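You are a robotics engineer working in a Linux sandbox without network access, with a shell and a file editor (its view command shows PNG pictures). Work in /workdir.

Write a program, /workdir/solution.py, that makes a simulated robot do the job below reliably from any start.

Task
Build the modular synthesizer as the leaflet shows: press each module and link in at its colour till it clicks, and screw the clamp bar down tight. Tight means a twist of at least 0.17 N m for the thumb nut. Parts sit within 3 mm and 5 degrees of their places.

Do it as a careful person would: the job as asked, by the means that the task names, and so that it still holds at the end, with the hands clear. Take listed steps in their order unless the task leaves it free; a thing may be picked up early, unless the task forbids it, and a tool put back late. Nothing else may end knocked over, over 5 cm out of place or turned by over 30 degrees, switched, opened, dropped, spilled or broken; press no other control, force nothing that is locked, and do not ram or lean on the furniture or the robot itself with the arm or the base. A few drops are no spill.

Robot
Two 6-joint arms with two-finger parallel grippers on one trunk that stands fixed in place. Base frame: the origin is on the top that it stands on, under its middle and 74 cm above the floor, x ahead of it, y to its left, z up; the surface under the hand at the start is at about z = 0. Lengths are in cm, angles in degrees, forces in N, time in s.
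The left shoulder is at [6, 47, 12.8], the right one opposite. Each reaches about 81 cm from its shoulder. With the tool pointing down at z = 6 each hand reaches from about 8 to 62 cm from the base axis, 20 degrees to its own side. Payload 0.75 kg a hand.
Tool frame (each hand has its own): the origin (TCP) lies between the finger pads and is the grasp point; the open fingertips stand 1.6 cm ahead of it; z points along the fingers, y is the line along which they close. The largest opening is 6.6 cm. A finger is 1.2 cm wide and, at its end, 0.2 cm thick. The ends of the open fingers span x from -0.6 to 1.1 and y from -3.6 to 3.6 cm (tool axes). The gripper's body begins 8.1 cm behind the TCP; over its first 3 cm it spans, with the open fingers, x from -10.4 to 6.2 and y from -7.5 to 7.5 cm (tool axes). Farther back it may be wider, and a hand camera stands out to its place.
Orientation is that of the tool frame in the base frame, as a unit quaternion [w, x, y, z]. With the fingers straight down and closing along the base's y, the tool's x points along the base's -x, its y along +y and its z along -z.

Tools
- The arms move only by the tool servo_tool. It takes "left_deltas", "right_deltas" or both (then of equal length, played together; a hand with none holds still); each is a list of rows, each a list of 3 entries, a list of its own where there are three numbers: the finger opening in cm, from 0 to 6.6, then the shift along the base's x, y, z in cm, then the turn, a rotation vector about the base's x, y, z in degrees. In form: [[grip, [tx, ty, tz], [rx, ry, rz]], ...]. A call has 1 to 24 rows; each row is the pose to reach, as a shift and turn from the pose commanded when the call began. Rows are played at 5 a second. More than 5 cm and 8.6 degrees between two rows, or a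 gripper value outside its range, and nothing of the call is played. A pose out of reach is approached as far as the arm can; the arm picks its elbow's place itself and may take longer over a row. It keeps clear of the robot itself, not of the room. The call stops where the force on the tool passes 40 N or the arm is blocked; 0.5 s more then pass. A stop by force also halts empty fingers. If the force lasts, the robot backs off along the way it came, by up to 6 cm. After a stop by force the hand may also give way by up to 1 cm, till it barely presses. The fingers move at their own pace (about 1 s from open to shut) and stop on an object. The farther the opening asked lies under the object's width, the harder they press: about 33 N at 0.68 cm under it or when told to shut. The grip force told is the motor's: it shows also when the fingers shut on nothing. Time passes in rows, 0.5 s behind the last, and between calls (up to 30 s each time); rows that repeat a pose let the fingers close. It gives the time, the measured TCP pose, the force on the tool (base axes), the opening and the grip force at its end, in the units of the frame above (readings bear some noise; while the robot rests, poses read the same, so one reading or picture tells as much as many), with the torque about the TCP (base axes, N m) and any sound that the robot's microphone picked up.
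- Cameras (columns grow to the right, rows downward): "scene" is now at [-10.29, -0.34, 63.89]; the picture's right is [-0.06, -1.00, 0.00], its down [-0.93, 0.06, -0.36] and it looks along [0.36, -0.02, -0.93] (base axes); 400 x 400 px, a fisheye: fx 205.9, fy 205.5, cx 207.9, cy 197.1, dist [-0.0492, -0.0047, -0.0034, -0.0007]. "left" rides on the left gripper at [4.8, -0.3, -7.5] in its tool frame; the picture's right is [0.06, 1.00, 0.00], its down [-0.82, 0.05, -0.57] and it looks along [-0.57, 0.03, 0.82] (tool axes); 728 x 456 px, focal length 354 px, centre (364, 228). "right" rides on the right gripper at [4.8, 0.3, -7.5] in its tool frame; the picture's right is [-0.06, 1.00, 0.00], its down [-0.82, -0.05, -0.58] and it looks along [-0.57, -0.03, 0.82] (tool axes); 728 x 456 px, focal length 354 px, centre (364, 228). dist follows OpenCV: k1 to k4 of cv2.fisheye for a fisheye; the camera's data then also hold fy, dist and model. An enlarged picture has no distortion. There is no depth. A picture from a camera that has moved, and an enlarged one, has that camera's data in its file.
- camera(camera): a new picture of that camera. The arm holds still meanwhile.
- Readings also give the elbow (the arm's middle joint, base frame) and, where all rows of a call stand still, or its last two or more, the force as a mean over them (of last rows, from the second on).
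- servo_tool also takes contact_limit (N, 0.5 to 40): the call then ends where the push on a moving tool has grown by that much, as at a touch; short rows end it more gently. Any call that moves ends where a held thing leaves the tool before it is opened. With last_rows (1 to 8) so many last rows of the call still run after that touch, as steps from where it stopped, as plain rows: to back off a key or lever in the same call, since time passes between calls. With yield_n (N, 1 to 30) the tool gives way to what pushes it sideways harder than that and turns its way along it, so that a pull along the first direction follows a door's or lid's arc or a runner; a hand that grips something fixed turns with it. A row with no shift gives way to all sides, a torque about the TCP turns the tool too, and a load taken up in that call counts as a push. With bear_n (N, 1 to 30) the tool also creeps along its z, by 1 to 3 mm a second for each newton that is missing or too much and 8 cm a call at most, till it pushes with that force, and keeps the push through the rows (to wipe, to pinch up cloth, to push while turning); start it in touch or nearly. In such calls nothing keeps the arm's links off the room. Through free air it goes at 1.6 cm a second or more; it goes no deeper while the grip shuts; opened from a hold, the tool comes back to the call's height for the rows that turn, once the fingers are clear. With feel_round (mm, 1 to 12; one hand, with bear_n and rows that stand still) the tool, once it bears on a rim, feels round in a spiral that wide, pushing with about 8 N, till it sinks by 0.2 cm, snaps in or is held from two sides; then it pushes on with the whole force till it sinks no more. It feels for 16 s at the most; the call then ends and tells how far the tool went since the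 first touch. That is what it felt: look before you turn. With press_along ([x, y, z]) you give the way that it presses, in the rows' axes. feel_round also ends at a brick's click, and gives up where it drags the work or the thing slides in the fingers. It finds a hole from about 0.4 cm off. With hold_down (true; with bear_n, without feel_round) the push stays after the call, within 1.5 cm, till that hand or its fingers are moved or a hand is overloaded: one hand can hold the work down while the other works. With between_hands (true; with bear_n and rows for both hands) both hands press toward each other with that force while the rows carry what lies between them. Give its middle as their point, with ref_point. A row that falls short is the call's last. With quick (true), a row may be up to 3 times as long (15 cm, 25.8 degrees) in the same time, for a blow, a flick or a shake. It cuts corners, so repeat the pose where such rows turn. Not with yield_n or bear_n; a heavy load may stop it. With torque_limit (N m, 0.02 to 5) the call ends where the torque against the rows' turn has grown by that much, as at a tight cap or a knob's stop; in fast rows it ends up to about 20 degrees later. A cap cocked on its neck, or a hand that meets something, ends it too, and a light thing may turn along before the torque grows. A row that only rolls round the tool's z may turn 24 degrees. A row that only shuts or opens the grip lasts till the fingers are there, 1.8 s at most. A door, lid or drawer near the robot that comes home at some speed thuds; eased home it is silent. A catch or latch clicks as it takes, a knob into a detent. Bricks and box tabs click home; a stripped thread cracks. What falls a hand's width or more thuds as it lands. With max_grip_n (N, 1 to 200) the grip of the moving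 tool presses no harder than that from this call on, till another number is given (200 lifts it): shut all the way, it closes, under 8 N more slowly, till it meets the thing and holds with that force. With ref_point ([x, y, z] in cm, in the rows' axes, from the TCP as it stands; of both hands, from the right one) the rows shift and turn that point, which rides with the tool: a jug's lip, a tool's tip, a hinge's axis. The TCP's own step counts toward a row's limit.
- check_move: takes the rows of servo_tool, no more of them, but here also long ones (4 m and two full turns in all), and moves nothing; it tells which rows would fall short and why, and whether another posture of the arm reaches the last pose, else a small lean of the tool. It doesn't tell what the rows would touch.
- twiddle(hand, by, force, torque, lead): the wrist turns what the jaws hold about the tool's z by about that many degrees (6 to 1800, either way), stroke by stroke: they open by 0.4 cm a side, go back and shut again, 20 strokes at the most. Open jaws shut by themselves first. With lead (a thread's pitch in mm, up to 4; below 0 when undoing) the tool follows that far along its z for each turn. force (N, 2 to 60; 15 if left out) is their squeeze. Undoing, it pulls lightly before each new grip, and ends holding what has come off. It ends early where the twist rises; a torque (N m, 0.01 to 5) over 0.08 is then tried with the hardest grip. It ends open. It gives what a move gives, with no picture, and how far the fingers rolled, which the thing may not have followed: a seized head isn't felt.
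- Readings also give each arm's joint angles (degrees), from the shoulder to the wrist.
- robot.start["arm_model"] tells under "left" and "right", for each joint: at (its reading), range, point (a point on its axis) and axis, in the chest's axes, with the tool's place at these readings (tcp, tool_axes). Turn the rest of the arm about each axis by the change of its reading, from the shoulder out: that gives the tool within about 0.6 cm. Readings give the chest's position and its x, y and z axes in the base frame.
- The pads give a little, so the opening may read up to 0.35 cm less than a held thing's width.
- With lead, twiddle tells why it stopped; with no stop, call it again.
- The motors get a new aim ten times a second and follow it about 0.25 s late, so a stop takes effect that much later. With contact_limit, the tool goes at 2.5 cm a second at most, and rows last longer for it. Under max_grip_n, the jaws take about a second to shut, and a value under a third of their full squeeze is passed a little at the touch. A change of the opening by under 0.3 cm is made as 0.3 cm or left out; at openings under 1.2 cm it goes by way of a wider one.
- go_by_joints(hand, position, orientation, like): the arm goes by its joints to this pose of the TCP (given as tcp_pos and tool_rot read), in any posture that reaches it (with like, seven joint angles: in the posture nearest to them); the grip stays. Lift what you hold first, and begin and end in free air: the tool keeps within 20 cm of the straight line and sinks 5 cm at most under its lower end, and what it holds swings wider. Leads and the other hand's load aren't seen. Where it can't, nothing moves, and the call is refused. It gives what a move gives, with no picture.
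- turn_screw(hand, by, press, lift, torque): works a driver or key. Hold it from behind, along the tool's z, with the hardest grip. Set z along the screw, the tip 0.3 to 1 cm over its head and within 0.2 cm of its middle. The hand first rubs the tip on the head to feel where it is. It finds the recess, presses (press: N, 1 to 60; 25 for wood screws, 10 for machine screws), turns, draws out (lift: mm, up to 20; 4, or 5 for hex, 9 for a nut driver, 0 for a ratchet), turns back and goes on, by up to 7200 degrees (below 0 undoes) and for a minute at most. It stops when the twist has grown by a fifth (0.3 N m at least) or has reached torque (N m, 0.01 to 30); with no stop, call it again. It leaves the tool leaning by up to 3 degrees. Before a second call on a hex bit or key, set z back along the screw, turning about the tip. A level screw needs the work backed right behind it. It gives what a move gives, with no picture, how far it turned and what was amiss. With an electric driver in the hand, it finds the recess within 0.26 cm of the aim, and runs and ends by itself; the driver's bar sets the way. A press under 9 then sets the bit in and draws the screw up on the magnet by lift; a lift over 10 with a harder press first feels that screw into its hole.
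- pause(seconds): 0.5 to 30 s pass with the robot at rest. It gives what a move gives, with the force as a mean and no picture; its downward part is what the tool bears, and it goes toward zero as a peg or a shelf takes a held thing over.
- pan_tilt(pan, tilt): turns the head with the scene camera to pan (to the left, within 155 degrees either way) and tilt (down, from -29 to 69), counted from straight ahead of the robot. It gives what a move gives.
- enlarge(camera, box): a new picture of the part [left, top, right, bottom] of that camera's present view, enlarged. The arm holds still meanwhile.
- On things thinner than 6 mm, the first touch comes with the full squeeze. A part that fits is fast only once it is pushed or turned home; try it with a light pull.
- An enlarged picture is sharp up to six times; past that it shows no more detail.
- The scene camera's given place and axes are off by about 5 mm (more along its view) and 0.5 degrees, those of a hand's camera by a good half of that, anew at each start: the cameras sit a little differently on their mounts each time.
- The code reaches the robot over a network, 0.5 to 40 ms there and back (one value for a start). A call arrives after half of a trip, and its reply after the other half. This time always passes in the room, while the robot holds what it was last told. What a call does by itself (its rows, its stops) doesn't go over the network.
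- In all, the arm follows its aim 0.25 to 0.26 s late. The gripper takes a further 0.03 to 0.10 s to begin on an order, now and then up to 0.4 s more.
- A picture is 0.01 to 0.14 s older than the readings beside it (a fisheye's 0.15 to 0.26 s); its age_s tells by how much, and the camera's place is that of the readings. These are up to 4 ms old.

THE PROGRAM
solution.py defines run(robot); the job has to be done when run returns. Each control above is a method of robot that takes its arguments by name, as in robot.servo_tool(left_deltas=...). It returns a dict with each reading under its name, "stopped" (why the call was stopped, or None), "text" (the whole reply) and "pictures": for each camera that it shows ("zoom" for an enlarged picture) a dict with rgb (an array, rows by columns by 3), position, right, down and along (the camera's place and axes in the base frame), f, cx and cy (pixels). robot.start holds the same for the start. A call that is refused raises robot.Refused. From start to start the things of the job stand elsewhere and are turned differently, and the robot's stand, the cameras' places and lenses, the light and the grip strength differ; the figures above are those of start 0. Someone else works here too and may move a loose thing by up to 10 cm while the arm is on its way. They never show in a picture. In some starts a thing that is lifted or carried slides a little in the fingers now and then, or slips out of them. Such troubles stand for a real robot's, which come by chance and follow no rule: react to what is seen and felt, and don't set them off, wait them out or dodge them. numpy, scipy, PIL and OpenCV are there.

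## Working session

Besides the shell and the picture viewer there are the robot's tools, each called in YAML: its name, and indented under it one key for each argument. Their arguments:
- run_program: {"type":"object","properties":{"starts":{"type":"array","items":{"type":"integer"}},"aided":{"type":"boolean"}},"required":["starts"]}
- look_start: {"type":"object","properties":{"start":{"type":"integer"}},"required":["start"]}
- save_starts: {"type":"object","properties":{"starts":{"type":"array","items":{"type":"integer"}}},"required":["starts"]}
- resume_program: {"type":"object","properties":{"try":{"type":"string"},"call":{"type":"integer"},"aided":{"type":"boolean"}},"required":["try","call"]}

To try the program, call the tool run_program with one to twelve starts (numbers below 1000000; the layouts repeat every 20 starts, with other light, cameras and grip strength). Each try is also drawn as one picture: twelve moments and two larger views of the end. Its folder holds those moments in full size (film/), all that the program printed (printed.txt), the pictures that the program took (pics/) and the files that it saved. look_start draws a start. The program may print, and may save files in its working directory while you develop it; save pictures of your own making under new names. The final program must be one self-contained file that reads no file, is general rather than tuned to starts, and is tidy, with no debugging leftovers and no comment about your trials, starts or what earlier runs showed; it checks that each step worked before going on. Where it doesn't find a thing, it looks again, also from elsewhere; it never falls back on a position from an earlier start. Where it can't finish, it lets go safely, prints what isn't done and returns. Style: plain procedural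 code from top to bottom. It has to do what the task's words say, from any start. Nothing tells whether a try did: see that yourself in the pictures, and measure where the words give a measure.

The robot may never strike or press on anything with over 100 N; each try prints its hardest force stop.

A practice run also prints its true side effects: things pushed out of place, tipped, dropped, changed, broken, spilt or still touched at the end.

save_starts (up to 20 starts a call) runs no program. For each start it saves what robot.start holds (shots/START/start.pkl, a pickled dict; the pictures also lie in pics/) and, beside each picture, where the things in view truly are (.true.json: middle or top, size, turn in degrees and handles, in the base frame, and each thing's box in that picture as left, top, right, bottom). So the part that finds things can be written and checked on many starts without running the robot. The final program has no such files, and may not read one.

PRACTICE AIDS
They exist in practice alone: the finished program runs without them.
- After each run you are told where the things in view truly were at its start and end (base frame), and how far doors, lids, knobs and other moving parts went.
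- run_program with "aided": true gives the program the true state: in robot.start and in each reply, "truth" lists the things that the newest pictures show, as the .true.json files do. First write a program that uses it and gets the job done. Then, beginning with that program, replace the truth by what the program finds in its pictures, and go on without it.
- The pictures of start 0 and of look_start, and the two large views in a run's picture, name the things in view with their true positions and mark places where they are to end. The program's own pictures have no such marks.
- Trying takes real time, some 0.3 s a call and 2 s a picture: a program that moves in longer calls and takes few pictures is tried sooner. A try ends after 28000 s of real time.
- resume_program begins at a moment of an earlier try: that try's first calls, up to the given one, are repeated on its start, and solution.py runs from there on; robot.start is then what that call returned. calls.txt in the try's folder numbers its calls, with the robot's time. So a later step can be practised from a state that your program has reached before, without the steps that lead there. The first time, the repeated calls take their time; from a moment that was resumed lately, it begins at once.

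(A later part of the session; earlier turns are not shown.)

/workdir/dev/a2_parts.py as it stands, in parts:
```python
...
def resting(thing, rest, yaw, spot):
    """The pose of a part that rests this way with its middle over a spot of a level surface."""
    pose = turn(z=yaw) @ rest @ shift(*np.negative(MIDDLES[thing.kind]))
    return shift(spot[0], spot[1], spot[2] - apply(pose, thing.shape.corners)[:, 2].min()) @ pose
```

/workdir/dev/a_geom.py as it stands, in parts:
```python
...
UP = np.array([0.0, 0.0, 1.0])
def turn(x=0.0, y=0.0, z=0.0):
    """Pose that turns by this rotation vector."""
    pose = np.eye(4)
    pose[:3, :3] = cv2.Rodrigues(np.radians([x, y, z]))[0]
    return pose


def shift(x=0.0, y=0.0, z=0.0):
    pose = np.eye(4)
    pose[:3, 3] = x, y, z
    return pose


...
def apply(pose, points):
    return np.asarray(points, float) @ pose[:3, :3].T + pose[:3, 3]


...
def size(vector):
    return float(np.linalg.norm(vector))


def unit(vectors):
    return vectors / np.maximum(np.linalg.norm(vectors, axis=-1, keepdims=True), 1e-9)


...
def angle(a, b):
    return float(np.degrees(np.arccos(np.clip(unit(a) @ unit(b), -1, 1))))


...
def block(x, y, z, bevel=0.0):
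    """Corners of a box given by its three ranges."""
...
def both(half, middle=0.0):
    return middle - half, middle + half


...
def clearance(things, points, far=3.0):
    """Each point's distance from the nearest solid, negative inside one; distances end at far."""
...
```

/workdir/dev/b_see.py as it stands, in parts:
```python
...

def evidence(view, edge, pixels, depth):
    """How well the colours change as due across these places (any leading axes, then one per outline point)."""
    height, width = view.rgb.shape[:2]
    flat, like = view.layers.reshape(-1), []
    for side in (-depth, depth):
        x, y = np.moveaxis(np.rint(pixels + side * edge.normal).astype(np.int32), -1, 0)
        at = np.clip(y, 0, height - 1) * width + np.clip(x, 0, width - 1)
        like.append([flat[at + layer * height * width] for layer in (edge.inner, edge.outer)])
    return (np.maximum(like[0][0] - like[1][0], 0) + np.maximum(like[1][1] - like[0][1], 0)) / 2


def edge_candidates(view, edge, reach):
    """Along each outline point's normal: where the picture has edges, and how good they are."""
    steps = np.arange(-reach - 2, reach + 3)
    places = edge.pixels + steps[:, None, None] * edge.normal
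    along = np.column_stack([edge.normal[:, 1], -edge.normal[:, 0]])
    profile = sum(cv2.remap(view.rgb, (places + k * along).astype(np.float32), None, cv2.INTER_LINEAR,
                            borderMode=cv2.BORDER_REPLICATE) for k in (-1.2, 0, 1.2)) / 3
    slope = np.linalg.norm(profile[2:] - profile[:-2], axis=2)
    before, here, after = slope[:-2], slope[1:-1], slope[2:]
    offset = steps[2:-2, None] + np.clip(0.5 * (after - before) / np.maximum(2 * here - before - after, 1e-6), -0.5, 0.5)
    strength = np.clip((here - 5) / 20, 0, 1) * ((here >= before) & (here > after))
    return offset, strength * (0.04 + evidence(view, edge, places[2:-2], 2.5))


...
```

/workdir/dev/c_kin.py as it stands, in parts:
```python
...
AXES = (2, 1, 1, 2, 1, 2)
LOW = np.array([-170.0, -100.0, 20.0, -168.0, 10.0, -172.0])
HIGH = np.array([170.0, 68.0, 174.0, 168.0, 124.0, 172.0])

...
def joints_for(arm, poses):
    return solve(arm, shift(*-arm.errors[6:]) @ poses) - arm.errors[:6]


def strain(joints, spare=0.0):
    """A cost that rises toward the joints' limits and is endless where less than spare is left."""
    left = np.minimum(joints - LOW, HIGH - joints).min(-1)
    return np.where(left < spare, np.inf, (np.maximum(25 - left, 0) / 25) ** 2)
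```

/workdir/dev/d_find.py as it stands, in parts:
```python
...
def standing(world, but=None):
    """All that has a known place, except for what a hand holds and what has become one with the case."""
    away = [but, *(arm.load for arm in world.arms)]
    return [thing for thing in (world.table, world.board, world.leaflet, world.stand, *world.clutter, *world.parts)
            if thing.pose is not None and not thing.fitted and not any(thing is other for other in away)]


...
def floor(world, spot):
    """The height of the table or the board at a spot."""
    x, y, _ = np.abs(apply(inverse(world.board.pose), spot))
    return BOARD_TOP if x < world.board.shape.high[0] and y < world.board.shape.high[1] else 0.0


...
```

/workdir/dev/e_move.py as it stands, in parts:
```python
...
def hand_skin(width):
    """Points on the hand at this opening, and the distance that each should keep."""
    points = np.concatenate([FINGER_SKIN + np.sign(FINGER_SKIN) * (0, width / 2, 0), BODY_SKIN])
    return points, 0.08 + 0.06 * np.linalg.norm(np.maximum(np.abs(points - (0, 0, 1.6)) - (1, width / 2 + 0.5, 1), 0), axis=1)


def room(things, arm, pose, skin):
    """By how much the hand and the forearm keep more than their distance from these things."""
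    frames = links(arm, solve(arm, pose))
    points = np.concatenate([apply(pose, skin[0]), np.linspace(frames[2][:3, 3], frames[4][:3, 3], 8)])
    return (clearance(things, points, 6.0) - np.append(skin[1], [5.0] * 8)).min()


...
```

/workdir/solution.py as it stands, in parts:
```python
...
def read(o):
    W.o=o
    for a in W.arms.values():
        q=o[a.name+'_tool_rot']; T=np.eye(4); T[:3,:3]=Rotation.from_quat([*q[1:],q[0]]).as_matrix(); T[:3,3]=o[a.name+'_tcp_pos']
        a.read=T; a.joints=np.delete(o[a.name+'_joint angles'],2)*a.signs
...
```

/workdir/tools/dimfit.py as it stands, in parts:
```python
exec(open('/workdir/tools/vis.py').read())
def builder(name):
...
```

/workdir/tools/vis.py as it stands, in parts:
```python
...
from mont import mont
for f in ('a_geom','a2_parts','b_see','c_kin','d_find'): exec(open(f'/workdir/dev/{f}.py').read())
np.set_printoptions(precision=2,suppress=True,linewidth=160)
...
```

```bash
cd /workdir; python3 - <<'E'
p='dev/b_see.py'; s=open(p).read()
s=s.replace('''def evidence(view, edge, pixels, depth):
    """How well the colours change as due across these places (any leading axes, then one per outline point)."""''','''def evidence(view, edge, pixels, depth, agreeing=0.0):
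    """How well the colours change as due across these places (any leading axes, then one per outline point).

    Colours that are as due but hard to tell apart count as much as agreeing says.
    """''')
s=s.replace('''    return (np.maximum(like[0][0] - like[1][0], 0) + np.maximum(like[1][1] - like[0][1], 0)) / 2''','''    change = (np.maximum(like[0][0] - like[1][0], 0) + np.maximum(like[1][1] - like[0][1], 0)) / 2
    return np.maximum(change, agreeing * like[0][0] * like[1][1])''')
s=s.replace("evidence(view, edge, places[2:-2], 2.5))","evidence(view, edge, places[2:-2], 2.5, 0.3))")
open(p,'w').write(s)
p='dev/c_kin.py'; s=open(p).read()
s=s.replace("[-170.0, -100.0, 20.0, -168.0, 10.0, -172.0]","[-168.0, -98.0, 20.0, -168.0, 10.0, -169.0]").replace("[170.0, 68.0, 174.0, 168.0, 124.0, 172.0]","[168.0, 65.0, 173.0, 168.0, 121.0, 169.0]")
open(p,'w').write(s)
E
cat > dev/g_plan.py <<'E'

# ---------------------------------------------------------------- planning grasps

STAND_OFF = 3.0
SIDE_ROOM, LET_GO_ROOM = 1.0, 0.5
MOVE_COST = 3.0
# kind: how far above its seat a part is let go, and how far it has to be lifted to come clear
LET_GO = {"module": 0.6, "link": 0.4, "nut": 0.0, "bar": 0.3}
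LIFT = {"module": 4.5, "link": 2.5, "nut": 2.5, "bar": 3.0}


def holds_about(centre, across, width, leans, depths, cost=0.0, inward=-UP, offset=0.25):
    """Ways to pinch a part across an axis, leaning about that axis, with the tips at these depths past a centre."""
    holds, across = [], np.array(across, float)
    for lean, depth, side in itertools.product(leans, depths, (1, -1)):
        pose, along = shift(*centre), turn(*across * lean)[:3, :3] @ inward
        pose[:3, :3] = np.column_stack([np.cross(across * side, along), across * side, along])
        holds.append(SimpleNamespace(pose=pose @ shift(-offset, 0, depth - 1.6), width=width, lean=lean,
                                     cost=cost + 1.5 * (depths[0] - depth)))
    return holds


def either_way(*angles):
    return sorted({sign * a for a in angles for sign in (-1, 1)})


X, Y = np.eye(3)[:2]
HOLDS = {
    "module": (holds_about((0, 0, 1.9), X, 1.2, either_way(0, 15, 30), (1.05,))
               + holds_about((0, 0, 1.9), Y, 3.0, either_way(0, 20, 32, 40, 48, 58, 70, 82), (0.9,), 0.2)
               + [hold for inward in (X, -X) for hold in
                  holds_about((0, -2.8, -1.6), UP, 3.7, either_way(0, 20), (0.3,), 1.2, inward)]),
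    "link": (holds_about((0, 0, 1.0), Y, 1.22, (0, 20, 45, 70), (0.5,))
             + holds_about((0, 0, 0.85), X, 3.0, (0, 20, 32, 40, 48, 58, 72, 90, 130, 160), (0.4, 0.17, -0.05), 0.2)),
    "nut": holds_about((0, 0, 1.03), Y, 2.5, (0, 22, 45, 68, 90, 112, 135, 158, 180), (0.6, 0.3, 0.0), offset=0.0),
    "bar": [hold for x in either_way(0, 2.5, 5) for hold in
            holds_about((x, 0, 0.45), Y, 1.4, either_way(0, 15, 30), (0.4,), 0.2 * abs(x))],
}


def open_stops(world, part):
    """Poses in which a part can be set down on the way: level, clear of other things and spread over the table."""
    others, stops = standing(world, part)[1:], []
    spots = np.array([(x, y, floor(world, (x, y, 0))) for x in np.arange(11, 41, 2.0) for y in np.arange(-38, 38.1, 2.0)])
    space = clearance(others, spots + (0, 0, 0.7) - (0, 0, 0), 9.0) * 0 + clearance(others[1:], spots + (0, 0, 1.2), 9.0)
    rests = {"module": (0, 1, 2), "nut": (0, 2)}.get(part.kind, (0,))
    for rest, yaw in itertools.product([RESTS[part.kind][k] for k in rests], range(0, 360, 30)):
        if part.kind == "nut" and rest[2, 2] > 0.99 and yaw:
            continue
        skin, chosen = apply(resting(part, rest, yaw, (0, 0, 0)), part.skin), []
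        outer = skin[ConvexHull(skin[:, :2]).vertices]
        corners = np.concatenate([outer[:, :2] + 0.8 * unit(outer[:, :2]), np.full((len(outer), 1), 0.3)], axis=1)
        for index in np.argsort(np.abs(spots[:, 1]) / 30 - np.minimum(space, 4 + part.span / 3), kind="stable"):
            spot = spots[index]
            if len(chosen) >= 14 or space[index] < 2.5:
                break
            if any(size(spot - other) < 4 + abs(spot[1]) / 4 for other in chosen):
                continue
            below = clearance([world.table, world.board], corners + spot)
            if np.ptp(below) < 0.05 and clearance(others[1:], skin + spot).min() > 1.2:
                chosen.append(spot)
        stops += [resting(part, rest, yaw, spot) for spot in chosen]
    return stops


def hand_poses(part, pose):
    """Tool poses for each hold and each look-alike turn of a part."""
    return pose @ np.array(ALIKE[part.kind])[None] @ np.array([hold.pose for hold in HOLDS[part.kind]])[:, None]


def rough_costs(world, part, pose):
    """For each arm, hold and look-alike turn: the cost of holding a part there, things in the way aside."""
    tools = hand_poses(part, pose)
    lean = np.degrees(np.arccos(np.clip(-tools[..., 2, 2], -1, 1)))
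    corners = np.concatenate([corners for _, corners in HAND_BODY] + [block((-0.3, 0.9), both(1.5), (1.6,))])
    lowest = (tools[..., 2:3, :3] @ corners.T).min((-1, -2)) + tools[..., 2, 3]
    fine = (lean < 62) & (lowest > floor(world, pose[:3, 3]) + 0.05)
    costs = np.full((len(world.arms),) + fine.shape, np.inf)
    for arm, cost in zip(world.arms, costs):
        tool = tools[fine]
        steps = (tool, tool @ shift(z=-STAND_OFF), shift(z=LIFT[part.kind]) @ tool)
        cost[fine] = np.max([strain(joints_for(arm, step), 3) for step in steps], axis=0) + 0.6 * (lean[fine] / 45) ** 2
    return costs + np.array([hold.cost for hold in HOLDS[part.kind]])[:, None] / 2


def tightness(things, arm, tool, width):
    """A cost for how near the hand comes to things at a grasp and on its way there; endless if too near."""
    skin = hand_skin(width)
    least = room(things, arm, tool, skin)
    if least < 0 or room(things, arm, tool @ shift(z=-STAND_OFF), skin) < 0:
        return np.inf
    body = room(things, arm, tool, (skin[0][-len(BODY_SKIN):], skin[1][-len(BODY_SKIN):]))
    return 0.8 * max(0.0, 1 - body) + (0.0 if room(things, arm, shift(z=2) @ tool, skin) > 0 else np.inf)


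def suits_seat(part, hold):
    """A nut is brought to its stud by a hand that stands over it, ready to turn it."""
    return part.kind != "nut" or hold.lean == 0


def plan(world, part, goal, barred=()):
    """The cheapest chain of moves to the goal, each an arm, a hold, the pose taken from and the pose brought to."""
    things, holds, stops = standing(world, part), HOLDS[part.kind], [part.pose, goal]
    costs = np.array([rough_costs(world, part, pose) for pose in stops])
    costs[1][:, [not suits_seat(part, hold) for hold in holds]] = np.inf
    for arm, hold in barred:
        costs[0, arm, hold] += 1.5
    checked, best = set(), costs.min(-1).reshape(2, -1)
    while True:
        chains, reach, back = [], np.where(np.arange(len(stops)) == 0, 0.0, np.inf), []
        for count in range(1, 5):
            taken = reach[:, None] + best
            put = taken.min(0) + best + MOVE_COST
            back.append((taken.argmin(0), put.argmin(1)))
            reach = put.min(1)
            chains.append((reach[1], count))
            reach[:2] = np.inf
        total, count = min(chains)
        if len(stops) == 2 and total > 2 * MOVE_COST + 1:
            stops += open_stops(world, part)
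            costs = np.concatenate([costs] + [rough_costs(world, part, pose)[None] for pose in stops[2:]])
            best = costs.min(-1).reshape(len(stops), -1)
            if len(stops) > 2:
                continue
        if not np.isfinite(total):
            return None
        moves, end, sound = [], 1, True
        for sources, keys in back[count - 1::-1]:
            key = keys[end]
            arm, hold = divmod(key, len(holds))
            poses = []
            for stop in (sources[key], end):
                twin = costs[stop, arm, hold].argmin()
                poses.append(stops[stop] @ ALIKE[part.kind][twin])
                if sound and (stop, key, twin) not in checked:
                    checked.add((stop, key, twin))
                    width = holds[hold].width + (LET_GO_ROOM if stop == 1 else SIDE_ROOM)
                    extra = tightness(things, world.arms[arm], poses[-1] @ holds[hold].pose, width)
                    costs[stop, arm, hold, twin] += extra
                    best[stop, key], sound = costs[stop, arm, hold].min(), extra == 0
            moves.insert(0, SimpleNamespace(arm=world.arms[arm], hold=holds[hold], key=(arm, hold), start=poses[0], end=poses[1]))
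            end = sources[key]
        if sound:
            return moves
E
sed -i 's/    space = clearance(others, spots + (0, 0, 0.7) - (0, 0, 0), 9.0) \* 0 + clearance/    space = clearance/' dev/g_plan.py
python3 - <<'E'
p='/workdir/tools/vis.py'; s=open(p).read()
s=s.replace("'c_kin','d_find')","'c_kin','d_find','e_move','f_look','g_plan')")
open(p,'w').write(s)
E
cat > /tmp/p.py <<'E'
import os; os.environ['OMP_NUM_THREADS']='1'; os.environ['OPENBLAS_NUM_THREADS']='1'
exec(open('tools/vis.py').read())
for s in sys.argv[1:]:
    w,body=pickle.load(open(f'/tmp/w_{s}.pkl','rb')); P={p.name:p for p in w.parts}; case=P['case']
    w.arms=[SimpleNamespace(name=h,shoulder=np.array([6,k*47,12.8]),errors=np.zeros(9),load=None) for h,k in(('left',1),('right',-1))]
    seats=[(c,shift((i-1.5)*PITCH)) for i,c in enumerate(MODULES)]+[('bar',shift(0,STUD_Y,PANEL)),('nut 1',shift(-9,STUD_Y,2.1)),('nut 2',shift(9,STUD_Y,2.1))]+[(c,shift((1-i)*PITCH,JACK_ROW,JACK_TOP)) for i,c in enumerate(LINKS)]
    print('start',s)
    for n,seat in seats:
        p=P[n]; t=time.time(); m=plan(w,p,case.pose@shift(z=LET_GO[p.kind])@seat)
        print(f'  {n} {time.time()-t:.1f}s',m and ' > '.join(f"{x.arm.name[0]} w{x.hold.width} l{x.hold.lean} ({angle(-(x.start@x.hold.pose)[:3,2],UP):.0f}/{angle(-(x.end@x.hold.pose)[:3,2],UP):.0f}) to {x.end[0,3]:.0f},{x.end[1,3]:.0f}" for x in m))
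        p.pose=case.pose@seat
E
(python3 /tmp/t.py 6 2 11| cut -c150-330;  python3 /tmp/p.py 0 6) & (python3 /tmp/t.py 14 16 >/dev/null; python3 /tmp/p.py 12 19 >/tmp/o); wait; cat /tmp/o
```

```text
/-0.1 t1 m0.69 l0.81 | pink:0.2/-0.0 t0 m0.59 l0.85 | white:0.1/0.0 t-0 m0.58 l0.87 | blue:0.2/-0.0 t-0 m0.94 l0.85 | yellow:0.1/0.1 t-1 m0.75 l0.97 | red:0.2/0.0 t1 m0.92 l0.91 | n
-0.0 t1 m0.70 l0.81 | pink:0.1/0.0 t0 m0.70 l0.88 | white:0.2/-0.0 t0 m0.60 l0.90 | blue:0.3/0.0 t2 m0.69 l0.87 | yellow:0.2/0.1 t-4 m0.70 l0.94 | red:0.2/0.1 t0 m0.73 l0.88 | nut 1
0.2/-0.0 t1 m0.70 l0.83 | pink:0.1/0.0 t1 m0.71 l0.88 | white:0.2/-0.1 t0 m0.61 l0.87 | blue:0.2/0.1 t3 m0.79 l0.82 | yellow:0.2/0.5 t29 m0.89 l0.97 | red:0.2/-0.2 t-7 m0.86 l0.87 |
start 0
  orange 0.8s r w3.7 l0 (4/3) to 37,-22 > r w3.0 l40 (46/40) to 34,8
  purple 1.0s l w3.0 l82 (8/5) to 11,-4 > r w3.0 l40 (46/40) to 34,4
  white 0.8s l w3.0 l40 (44/40) to 23,28 > l w1.2 l0 (0/0) to 34,0
  pink 0.0s r w3.0 l40 (45/40) to 34,-3
  bar 0.0s r w1.4 l-15 (15/15) to 40,2
  nut 1 0.0s l w2.5 l0 (5/0) to 40,11
  nut 2 0.4s l w2.5 l0 (1/0) to 11,0 > r w2.5 l0 (0/0) to 40,-7
  blue 0.0s l w3.0 l48 (42/48) to 29,-2
  yellow 0.0s l w1.22 l0 (2/0) to 29,2
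  red 0.0s l w3.0 l58 (30/58) to 29,6
start 6
  orange 0.0s r w3.0 l48 (37/48) to 34,9
  purple 0.0s l w1.2 l0 (1/0) to 34,5
  white 0.9s l w3.0 l82 (4/5) to 11,8 > r w3.0 l40 (46/40) to 34,2
  pink 0.9s r w3.7 l0 (4/3) to 37,-36 > r w3.0 l40 (46/40) to 34,-2
  bar 0.0s r w1.4 l-15 (14/15) to 40,4
  nut 1 0.3s r w2.5 l0 (3/0) to 11,0 > l w2.5 l0 (0/0) to 40,13
  nut 2 0.4s l w2.5 l0 (4/0) to 11,0 > r w2.5 l0 (0/0) to 40,-5
  blue 0.0s l w3.0 l58 (32/58) to 29,-0
  yellow 0.3s l w3.0 l90 (4/0) to 28,20 > l w3.0 l48 (42/48) to 29,4
  red 0.3s l w3.0 l130 (39/40) to 26,20 > l w3.0 l48 (42/48) to 29,7
start 12
  orange 0.7s r w3.0 l82 (4/5) to 31,-36 > r w3.0 l32 (54/32) to 34,-11
  purple 0.0s l w3.0 l20 (20/20) to 34,-8
  white 0.0s l w3.0 l58 (28/58) to 34,-4
  pink 0.0s r w1.2 l0 (1/0) to 34,-0
  bar 0.0s r w1.4 l0 (3/0) to 28,-6
  nut 1 0.0s r w2.5 l0 (3/0) to 28,-15
  nut 2 0.0s r w2.5 l0 (1/0) to 28,3
  blue 0.3s l w3.0 l90 (1/0) to 22,20 > l w3.0 l48 (42/48) to 38,-2
  yellow 0.3s l w3.0 l90 (8/0) to 22,0 > r w3.0 l48 (42/48) to 38,-6
  red 0.0s l w3.0 l48 (37/48) to 38,-9
start 19
  orange 1.0s r w3.0 l40 (39/40) to 11,0 > l w1.2 l0 (0/0) to 26,6
  purple 1.3s l w3.0 l82 (3/5) to 11,8 > l w3.0 l32 (54/32) to 30,6
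  white 0.0s l w1.2 l0 (0/0) to 34,6
  pink 0.0s r w1.2 l30 (30/30) to 38,6
  bar 0.0s l w1.4 l-30 (29/30) to 32,12
  nut 1 0.4s r w2.5 l0 (2/0) to 11,4 > l w2.5 l0 (0/0) to 23,12
  nut 2 0.0s l w2.5 l0 (2/0) to 41,12
  blue 0.4s l w3.0 l90 (3/0) to 15,1 > r w3.0 l58 (32/58) to 36,1
  yellow 0.0s l w1.22 l0 (1/0) to 32,1
  red 0.4s l w3.0 l90 (3/0) to 15,1 > r w3.0 l58 (32/58) to 28,1
```

```bash
cd /workdir; ls; ls dev tools; wc -l dev/*.py; cat dev/a_geom.py dev/a2_parts.py
```

```text
dev
old
pics
runs
shots
solution.py
start0
tools
view
dev:
a2_parts.py
a_geom.py
b_see.py
c_kin.py
d_find.py
e_move.py
f_look.py
g_plan.py

tools:
dimfit.py
mont.py
vis.py
  132 dev/a2_parts.py
  160 dev/a_geom.py
  210 dev/b_see.py
   55 dev/c_kin.py
  192 dev/d_find.py
  143 dev/e_move.py
  171 dev/f_look.py
  144 dev/g_plan.py
 1207 total
import itertools
from types import SimpleNamespace

import cv2
import numpy as np
from scipy.linalg import block_diag
from scipy.spatial import ConvexHull
from scipy.spatial.transform import Rotation

# ---------------------------------------------------------------- poses (4 x 4, cm and degrees)

UP = np.array([0.0, 0.0, 1.0])


def turn(x=0.0, y=0.0, z=0.0):
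    """Pose that turns by this rotation vector."""
    pose = np.eye(4)
    pose[:3, :3] = cv2.Rodrigues(np.radians([x, y, z]))[0]
    return pose


def shift(x=0.0, y=0.0, z=0.0):
    pose = np.eye(4)
    pose[:3, 3] = x, y, z
    return pose


def inverse(pose):
    back = np.eye(4)
    back[:3, :3] = pose[:3, :3].T
    back[:3, 3] = -pose[:3, :3].T @ pose[:3, 3]
    return back


def apply(pose, points):
    return np.asarray(points, float) @ pose[:3, :3].T + pose[:3, 3]


def gap(start, goal):
    """Shift and rotation vector, in base axes, that lead from one pose to another."""
    spin = Rotation.from_matrix(goal[:3, :3] @ start[:3, :3].T).as_rotvec(degrees=True)
    return np.concatenate([goal[:3, 3] - start[:3, 3], spin])


def moved(pose, step):
    """The pose after a step as gap() gives it."""
    new = turn(*step[3:]) @ pose
    new[:3, 3] = pose[:3, 3] + step[:3]
    return new


def spreads(across, up, tilt, yaw):
    """Covariance of a pose from its spreads: sideways and upward, in tilt and in yaw."""
    return np.diag(np.square([across, across, up, tilt, tilt, yaw], dtype=float))


def size(vector):
    return float(np.linalg.norm(vector))


def unit(vectors):
    return vectors / np.maximum(np.linalg.norm(vectors, axis=-1, keepdims=True), 1e-9)


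def heading(vector):
    return float(np.degrees(np.arctan2(vector[1], vector[0])))


def angle(a, b):
    return float(np.degrees(np.arccos(np.clip(unit(a) @ unit(b), -1, 1))))


# ---------------------------------------------------------------- shapes made of convex solids

def block(x, y, z, bevel=0.0):
    """Corners of a box given by its three ranges."""
    corners = np.array(list(itertools.product(x, y, z)), float)
    if not bevel:
        return corners
    inward = np.sign(corners.mean(0) - corners) * bevel
    return np.concatenate([corners + inward * keep for keep in 1 - np.eye(3)])


def lathe(x, y, *rings, sides=20):
    """Corners of an upright round solid given by (radius, height) rings."""
    around = np.arange(sides) * 2 * np.pi / sides
    return np.concatenate([np.stack([x + r * np.cos(around), y + r * np.sin(around), np.full(sides, z)], 1)
                           for r, z in rings])


def both(half, middle=0.0):
    return middle - half, middle + half


def shape(solids):
    """Faces and edges of a list of (colour, corners)."""
    faces, ends, normals, owner, first = [], [], [], [], 0
    for index, (_, corners) in enumerate(solids):
        hull = ConvexHull(corners)
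        faces.append(np.unique(hull.equations.round(6), axis=0))
        for a, k in itertools.product(range(len(hull.simplices)), range(3)):
            b = hull.neighbors[a, k]
            if a < b and hull.equations[a, :3] @ hull.equations[b, :3] < 0.99999:
                ends.append(first + np.delete(hull.simplices[a], k))
                normals.append(hull.equations[[a, b], :3])
                owner.append(index)
        first += len(corners)
    corners = np.concatenate([c for _, c in solids])
    middles = np.array([c.mean(0) for _, c in solids])
    radii = np.array([np.linalg.norm(c - c.mean(0), axis=1).max() for _, c in solids])
    return SimpleNamespace(colours=[colour for colour, _ in solids], faces=faces, corners=corners, middles=middles,
                           radii=radii, ends=np.array(ends), normals=np.array(normals), owner=np.array(owner),
                           planes=np.concatenate(faces), firsts=np.cumsum([0] + [len(f) for f in faces[:-1]]),
                           low=corners.min(0), high=corners.max(0))


def cloud(solids, spacing):
    """Points all over the surface of a list of (colour, corners), the outermost corners among them."""
    points = []
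    for _, corners in solids:
        for triangle in corners[ConvexHull(corners).simplices]:
            count = int(1.5 * np.linalg.norm(triangle - triangle[[1, 2, 0]], axis=1).max() / spacing) + 1
            shares = [(i, j, count - i - j) for i in range(count + 1) for j in range(count + 1 - i)]
            points.append(np.array(shares) / count @ triangle)
    points = np.concatenate(points)
    points = points[np.argsort(-np.linalg.norm(points - points.mean(0), axis=1), kind="stable")]
    return points[np.unique(np.floor(points / spacing), axis=0, return_index=True)[1]]


def clearance(things, points, far=3.0):
    """Each point's distance from the nearest solid, negative inside one; distances end at far."""
    room = np.full(len(points), far)
    for thing in things:
        form, local = thing.shape, (points - thing.pose[:3, 3]) @ thing.pose[:3, :3]
        near = np.flatnonzero(((local > form.low - far) & (local < form.high + far)).all(1))
        if len(near):
            over = form.planes[:, :3] @ local[near].T + form.planes[:, 3:]
            room[near] = np.minimum(room[near], np.maximum.reduceat(over, form.firsts).min(0))
    return room


def cast(things, origin, rays):
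    """For each unit ray: the distance to the nearest solid, its thing's index and its own."""
    depth = np.full(len(rays), np.inf)
    hit_thing, hit_solid = np.full(len(rays), -1), np.full(len(rays), -1)
    for index, thing in enumerate(things):
        start, ways = apply(inverse(thing.pose), origin), rays @ thing.pose[:3, :3]
        to_middle = thing.shape.middles - start
        near = (to_middle ** 2).sum(1) - (ways @ to_middle.T) ** 2 < thing.shape.radii ** 2
        for solid in np.flatnonzero(near.any(0)):
            chosen, faces = np.flatnonzero(near[:, solid]), thing.shape.faces[solid]
            slope = ways[chosen] @ faces[:, :3].T
            reach = -(faces[:, :3] @ start + faces[:, 3]) / np.where(np.abs(slope) < 1e-9, 1e-9, slope)
            enter = np.where(slope <= -1e-9, reach, -np.inf).max(1)
            leave = np.where(slope > -1e-9, reach, np.inf).min(1)
            better = (enter < leave) & (enter > 0) & (enter < depth[chosen])
            chosen = chosen[better]
            depth[chosen], hit_thing[chosen], hit_solid[chosen] = enter[better], index, solid
    return depth, hit_thing, hit_solid

# ---------------------------------------------------------------- the kit

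# The leaflet's order, which is also that of the bays, with the colours of each module's two jacks.
MODULES = {"orange": (None, "red"), "purple": ("red", "yellow"), "white": ("yellow", "blue"), "pink": ("blue", "black")}
LINKS = ("blue", "yellow", "red")
BOARD_TOP, CASE_TOP, PANEL, BODY, JACK_TOP, JACK_ROW, PITCH = 1.1, 4.2, 0.25, 3.45, 1.05, -4.7, 3.8
STUD_X, STUD_Y, STUD_TOP, BAR_HEIGHT, PIN = 9.0, 5.75, 2.6, 0.9, 0.8


def module_solids(colour):
    """Origin: the middle of the panel's underside; the jacks lie toward -y."""
    solids = [(colour, block(both(1.8), both(6.4), (0, PANEL))),
              ("tin", np.concatenate([block(both(1.62), both(4.8), (0.4 - BODY, 0)),
                                      block(both(1.22), both(4.58), (-BODY,))])),
              ("black", block(both(0.6), both(1.5), (1.2, 2.55), 0.1))]
    for side, jack in zip((-1, 1), MODULES[colour]):
        solids += [("black", lathe(0.9 * side, 3.4, (0.53, PANEL), (0.53, 1.06))),
                   ("any", block(both(0.47), both(0.2, 1.18 * side), (PANEL, 1.2)))]
        if jack:
            solids.append((jack, lathe(0.95 * side, JACK_ROW, (0.59, PANEL), (0.59, JACK_TOP))))
    return solids


def case_solids():
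    """Origin: the middle of its top; the colour labels lie toward -y."""
    solids = [("black", block(both(7.5), (-7, -4.9), (-3.9, 0))), ("black", block(both(7.5), (4.9, 7), (-3.9, 0))),
              ("black", block(both(7.5), both(4.9), (-3.9, -3.52))), ("green", block(both(7.5), both(2.5), (-3.52, -3.5)))]
    for side in (-1, 1):
        solids += [("wood", block((7.5 * side, 10.3 * side), both(7), (-3.9, 0), 0.09)),
                   ("steel", lathe(STUD_X * side, STUD_Y, (0.29, 0), (0.29, 2.2), (0.12, STUD_TOP), sides=12)),
                   ("steel", lathe(STUD_X * side, STUD_Y, (0.56, 0), (0.56, PANEL)))]
    for bay, colour in enumerate(MODULES):
        x = (bay - 1.5) * PITCH
        solids += [(colour, block(both(1.55, x), (-6.93, -5.02), (0, 0.01))),
                   (colour, block(both(1.55, x), (-7.01, -7), (-1.3, -0.28))),
                   ("brass", block(both(0.43, x), both(1.52), (-3.5, -3.49)))]
    solids.append(("hidden", block(both(9.5), both(6.2), (-CASE_TOP, -3.9))))
    return solids + [("hidden", block(both(0.15, k * PITCH), both(4.9), (-3.5, -0.05))) for k in range(-2, 3)]


def link_solids(colour):
    """Origin: between the roots of the pins, which point down."""
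    pins = [("brass", lathe(x, 0, (0.08, -PIN), (0.2, 0.2 - PIN), (0.2, 0), sides=8)) for x in both(0.95)]
    return [(colour, block(both(1.5), both(0.61), (0, 1.82), 0.15))] + pins


def nut_solids():
    """Origin: the middle of its underside."""
    return [("brass", lathe(0, 0, (1.26, 0.5), (1.26, 1.5), (1.2, 1.55))), ("brass", lathe(0, 0, (0.74, 0), (0.74, 0.5))),
            *(("hole", lathe(0, 0, (0.32, z - 0.005), (0.32, z + 0.005), sides=12)) for z in (0, 1.55))]


def bar_solids():
    """Origin: the middle of its underside."""
    holes = [("hole", lathe(x, 0, (0.4, z - 0.005), (0.4, z + 0.005))) for x in both(STUD_X) for z in (0, BAR_HEIGHT)]
    return [("steel", block(both(10), both(0.7), (0, BAR_HEIGHT)))] + holes


def board_solids():
    """Origin: the middle of its underside. It bears three pairs of sockets and two rests for the bar."""
    sockets = [("white", lathe(x + side, -8.5, (0.59, BOARD_TOP), (0.59, 1.9))) for x in (-27, -20.5, -14) for side in both(0.95)]
    rests = [("white", block(both(0.4, x), both(0.95, -10), (BOARD_TOP, 1.9))) for x in (15.5, 25.5)]
    return [("green", block(both(32.76), both(12.26), (BOARD_TOP - 0.01, BOARD_TOP))),
            ("table", block(both(33), both(12.5), (0, BOARD_TOP - 0.01)))] + sockets + rests


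def leaflet_solids():
    """A tent of card; origin: the middle of its footprint."""
    return [("white", np.concatenate([block(both(21), both(9.65), (0,)), block(both(21), both(0.1), (26.5,))]))]


def stand_solids():
    """The robot's own mast and the feet of its arms, in the base frame."""
    mast = np.concatenate([lathe(0, 0, (3.6, 0), sides=8), lathe(-11, 0, (4.5, 50), sides=8)])
    solids = [lathe(0, 0, (5.4, 0), (5.4, 1), (4, 7), sides=12), mast]
    for y in both(47):
        solids += [lathe(6, y, (11, 0), (11, 1.2), sides=12), lathe(6, y, (8, 0), (7.5, 17), sides=12)]
    return [("hidden", corners) for corners in solids]


def finger_solids(sections, width, colour="hidden"):
    """Both fingers at this opening, in the tool frame, from sections given as (z, range of x, range of y)."""
    corners = np.concatenate([block(x, np.add(y, width / 2), (z,)) for z, x, y in sections])
    return [(colour, corners * [1, side, 1]) for side in (-1, 1)]


# A finger's bulk, what it may hide from its camera, and its tip as that camera sees it.
FINGER = ((1.6, (-0.3, 0.9), (0, 0.25)), (-5.0, (-2.4, 3.0), (0.2, 2.5)), (-8.1, (-3.0, 3.1), (0.3, 3.2)))
FINGER_SHADE = ((1.75, (-0.35, 1.1), (-0.1, 0.4)), (-4.6, (-2.6, 3.2), (0.1, 2.8)), (-6.6, (-3.1, 3.3), (0.1, 2.9)))
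FINGER_TIP = ((1.6, (-0.15, 0.87), (0.03, 0.1)), (-1.5, (-1.78, 1.36), (0.62, 2.02)))
HAND_BODY = [("hidden", corners) for corners in (
    block(both(3.5), both(7.5), (-11, -8.1), 0.6), block(both(3.2), both(3), (-23, -11), 0.6),
    block((-10.5, -3), both(2.3), (-14, -8.1), 0.5), block((3, 6.2), both(1.6), (-10.5, -7.2), 0.5))]

# How a part rests on a level surface, and how many of these ways, from the first on, are usual.
RESTS = {
    "case": [np.eye(4)],
    "module": [np.eye(4), turn(y=86.5), turn(y=-86.5)],
    "link": [turn(x=90), np.eye(4), turn(x=180), turn(y=90)],
    "nut": [np.eye(4), turn(x=180), turn(x=90), turn(x=44)],
    "bar": [np.eye(4), turn(x=90)],
}
USUAL = {"case": 1, "module": 3, "link": 2, "nut": 1, "bar": 1}
MIDDLES = {"case": (0, 0, -2), "module": (0, 0, -0.45), "link": (0, 0, 0.7), "nut": (0, 0, 0.9), "bar": (0, 0, 0.45)}

# Turns that leave a part looking the same.
ALIKE = {
    "case": [np.eye(4)],
    "module": [np.eye(4)],
    "link": [np.eye(4), turn(z=180)],
    "nut": [turn(z=yaw) for yaw in range(0, 360, 15)],
    "bar": [turn(z=yaw) @ flip for yaw in (0, 180) for flip in (np.eye(4), shift(z=BAR_HEIGHT) @ turn(x=180))],
}


def new_thing(name, kind, solids, pose=None):
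    thing = SimpleNamespace(name=name, kind=kind, solids=solids, shape=shape(solids), pose=pose, seat=None, fitted=False,
                            match=0.0, sighted=0, likeness=0.0)
    if kind in MIDDLES:
        thing.span = size(thing.shape.high - thing.shape.low)
        thing.skin = cloud(solids, np.clip(thing.span / 16, 0.3, 0.9))
    return thing


def middle(thing):
    return apply(thing.pose, MIDDLES[thing.kind])


def resting(thing, rest, yaw, spot):
    """The pose of a part that rests this way with its middle over a spot of a level surface."""
    pose = turn(z=yaw) @ rest @ shift(*np.negative(MIDDLES[thing.kind]))
    return shift(spot[0], spot[1], spot[2] - apply(pose, thing.shape.corners)[:, 2].min()) @ pose
```

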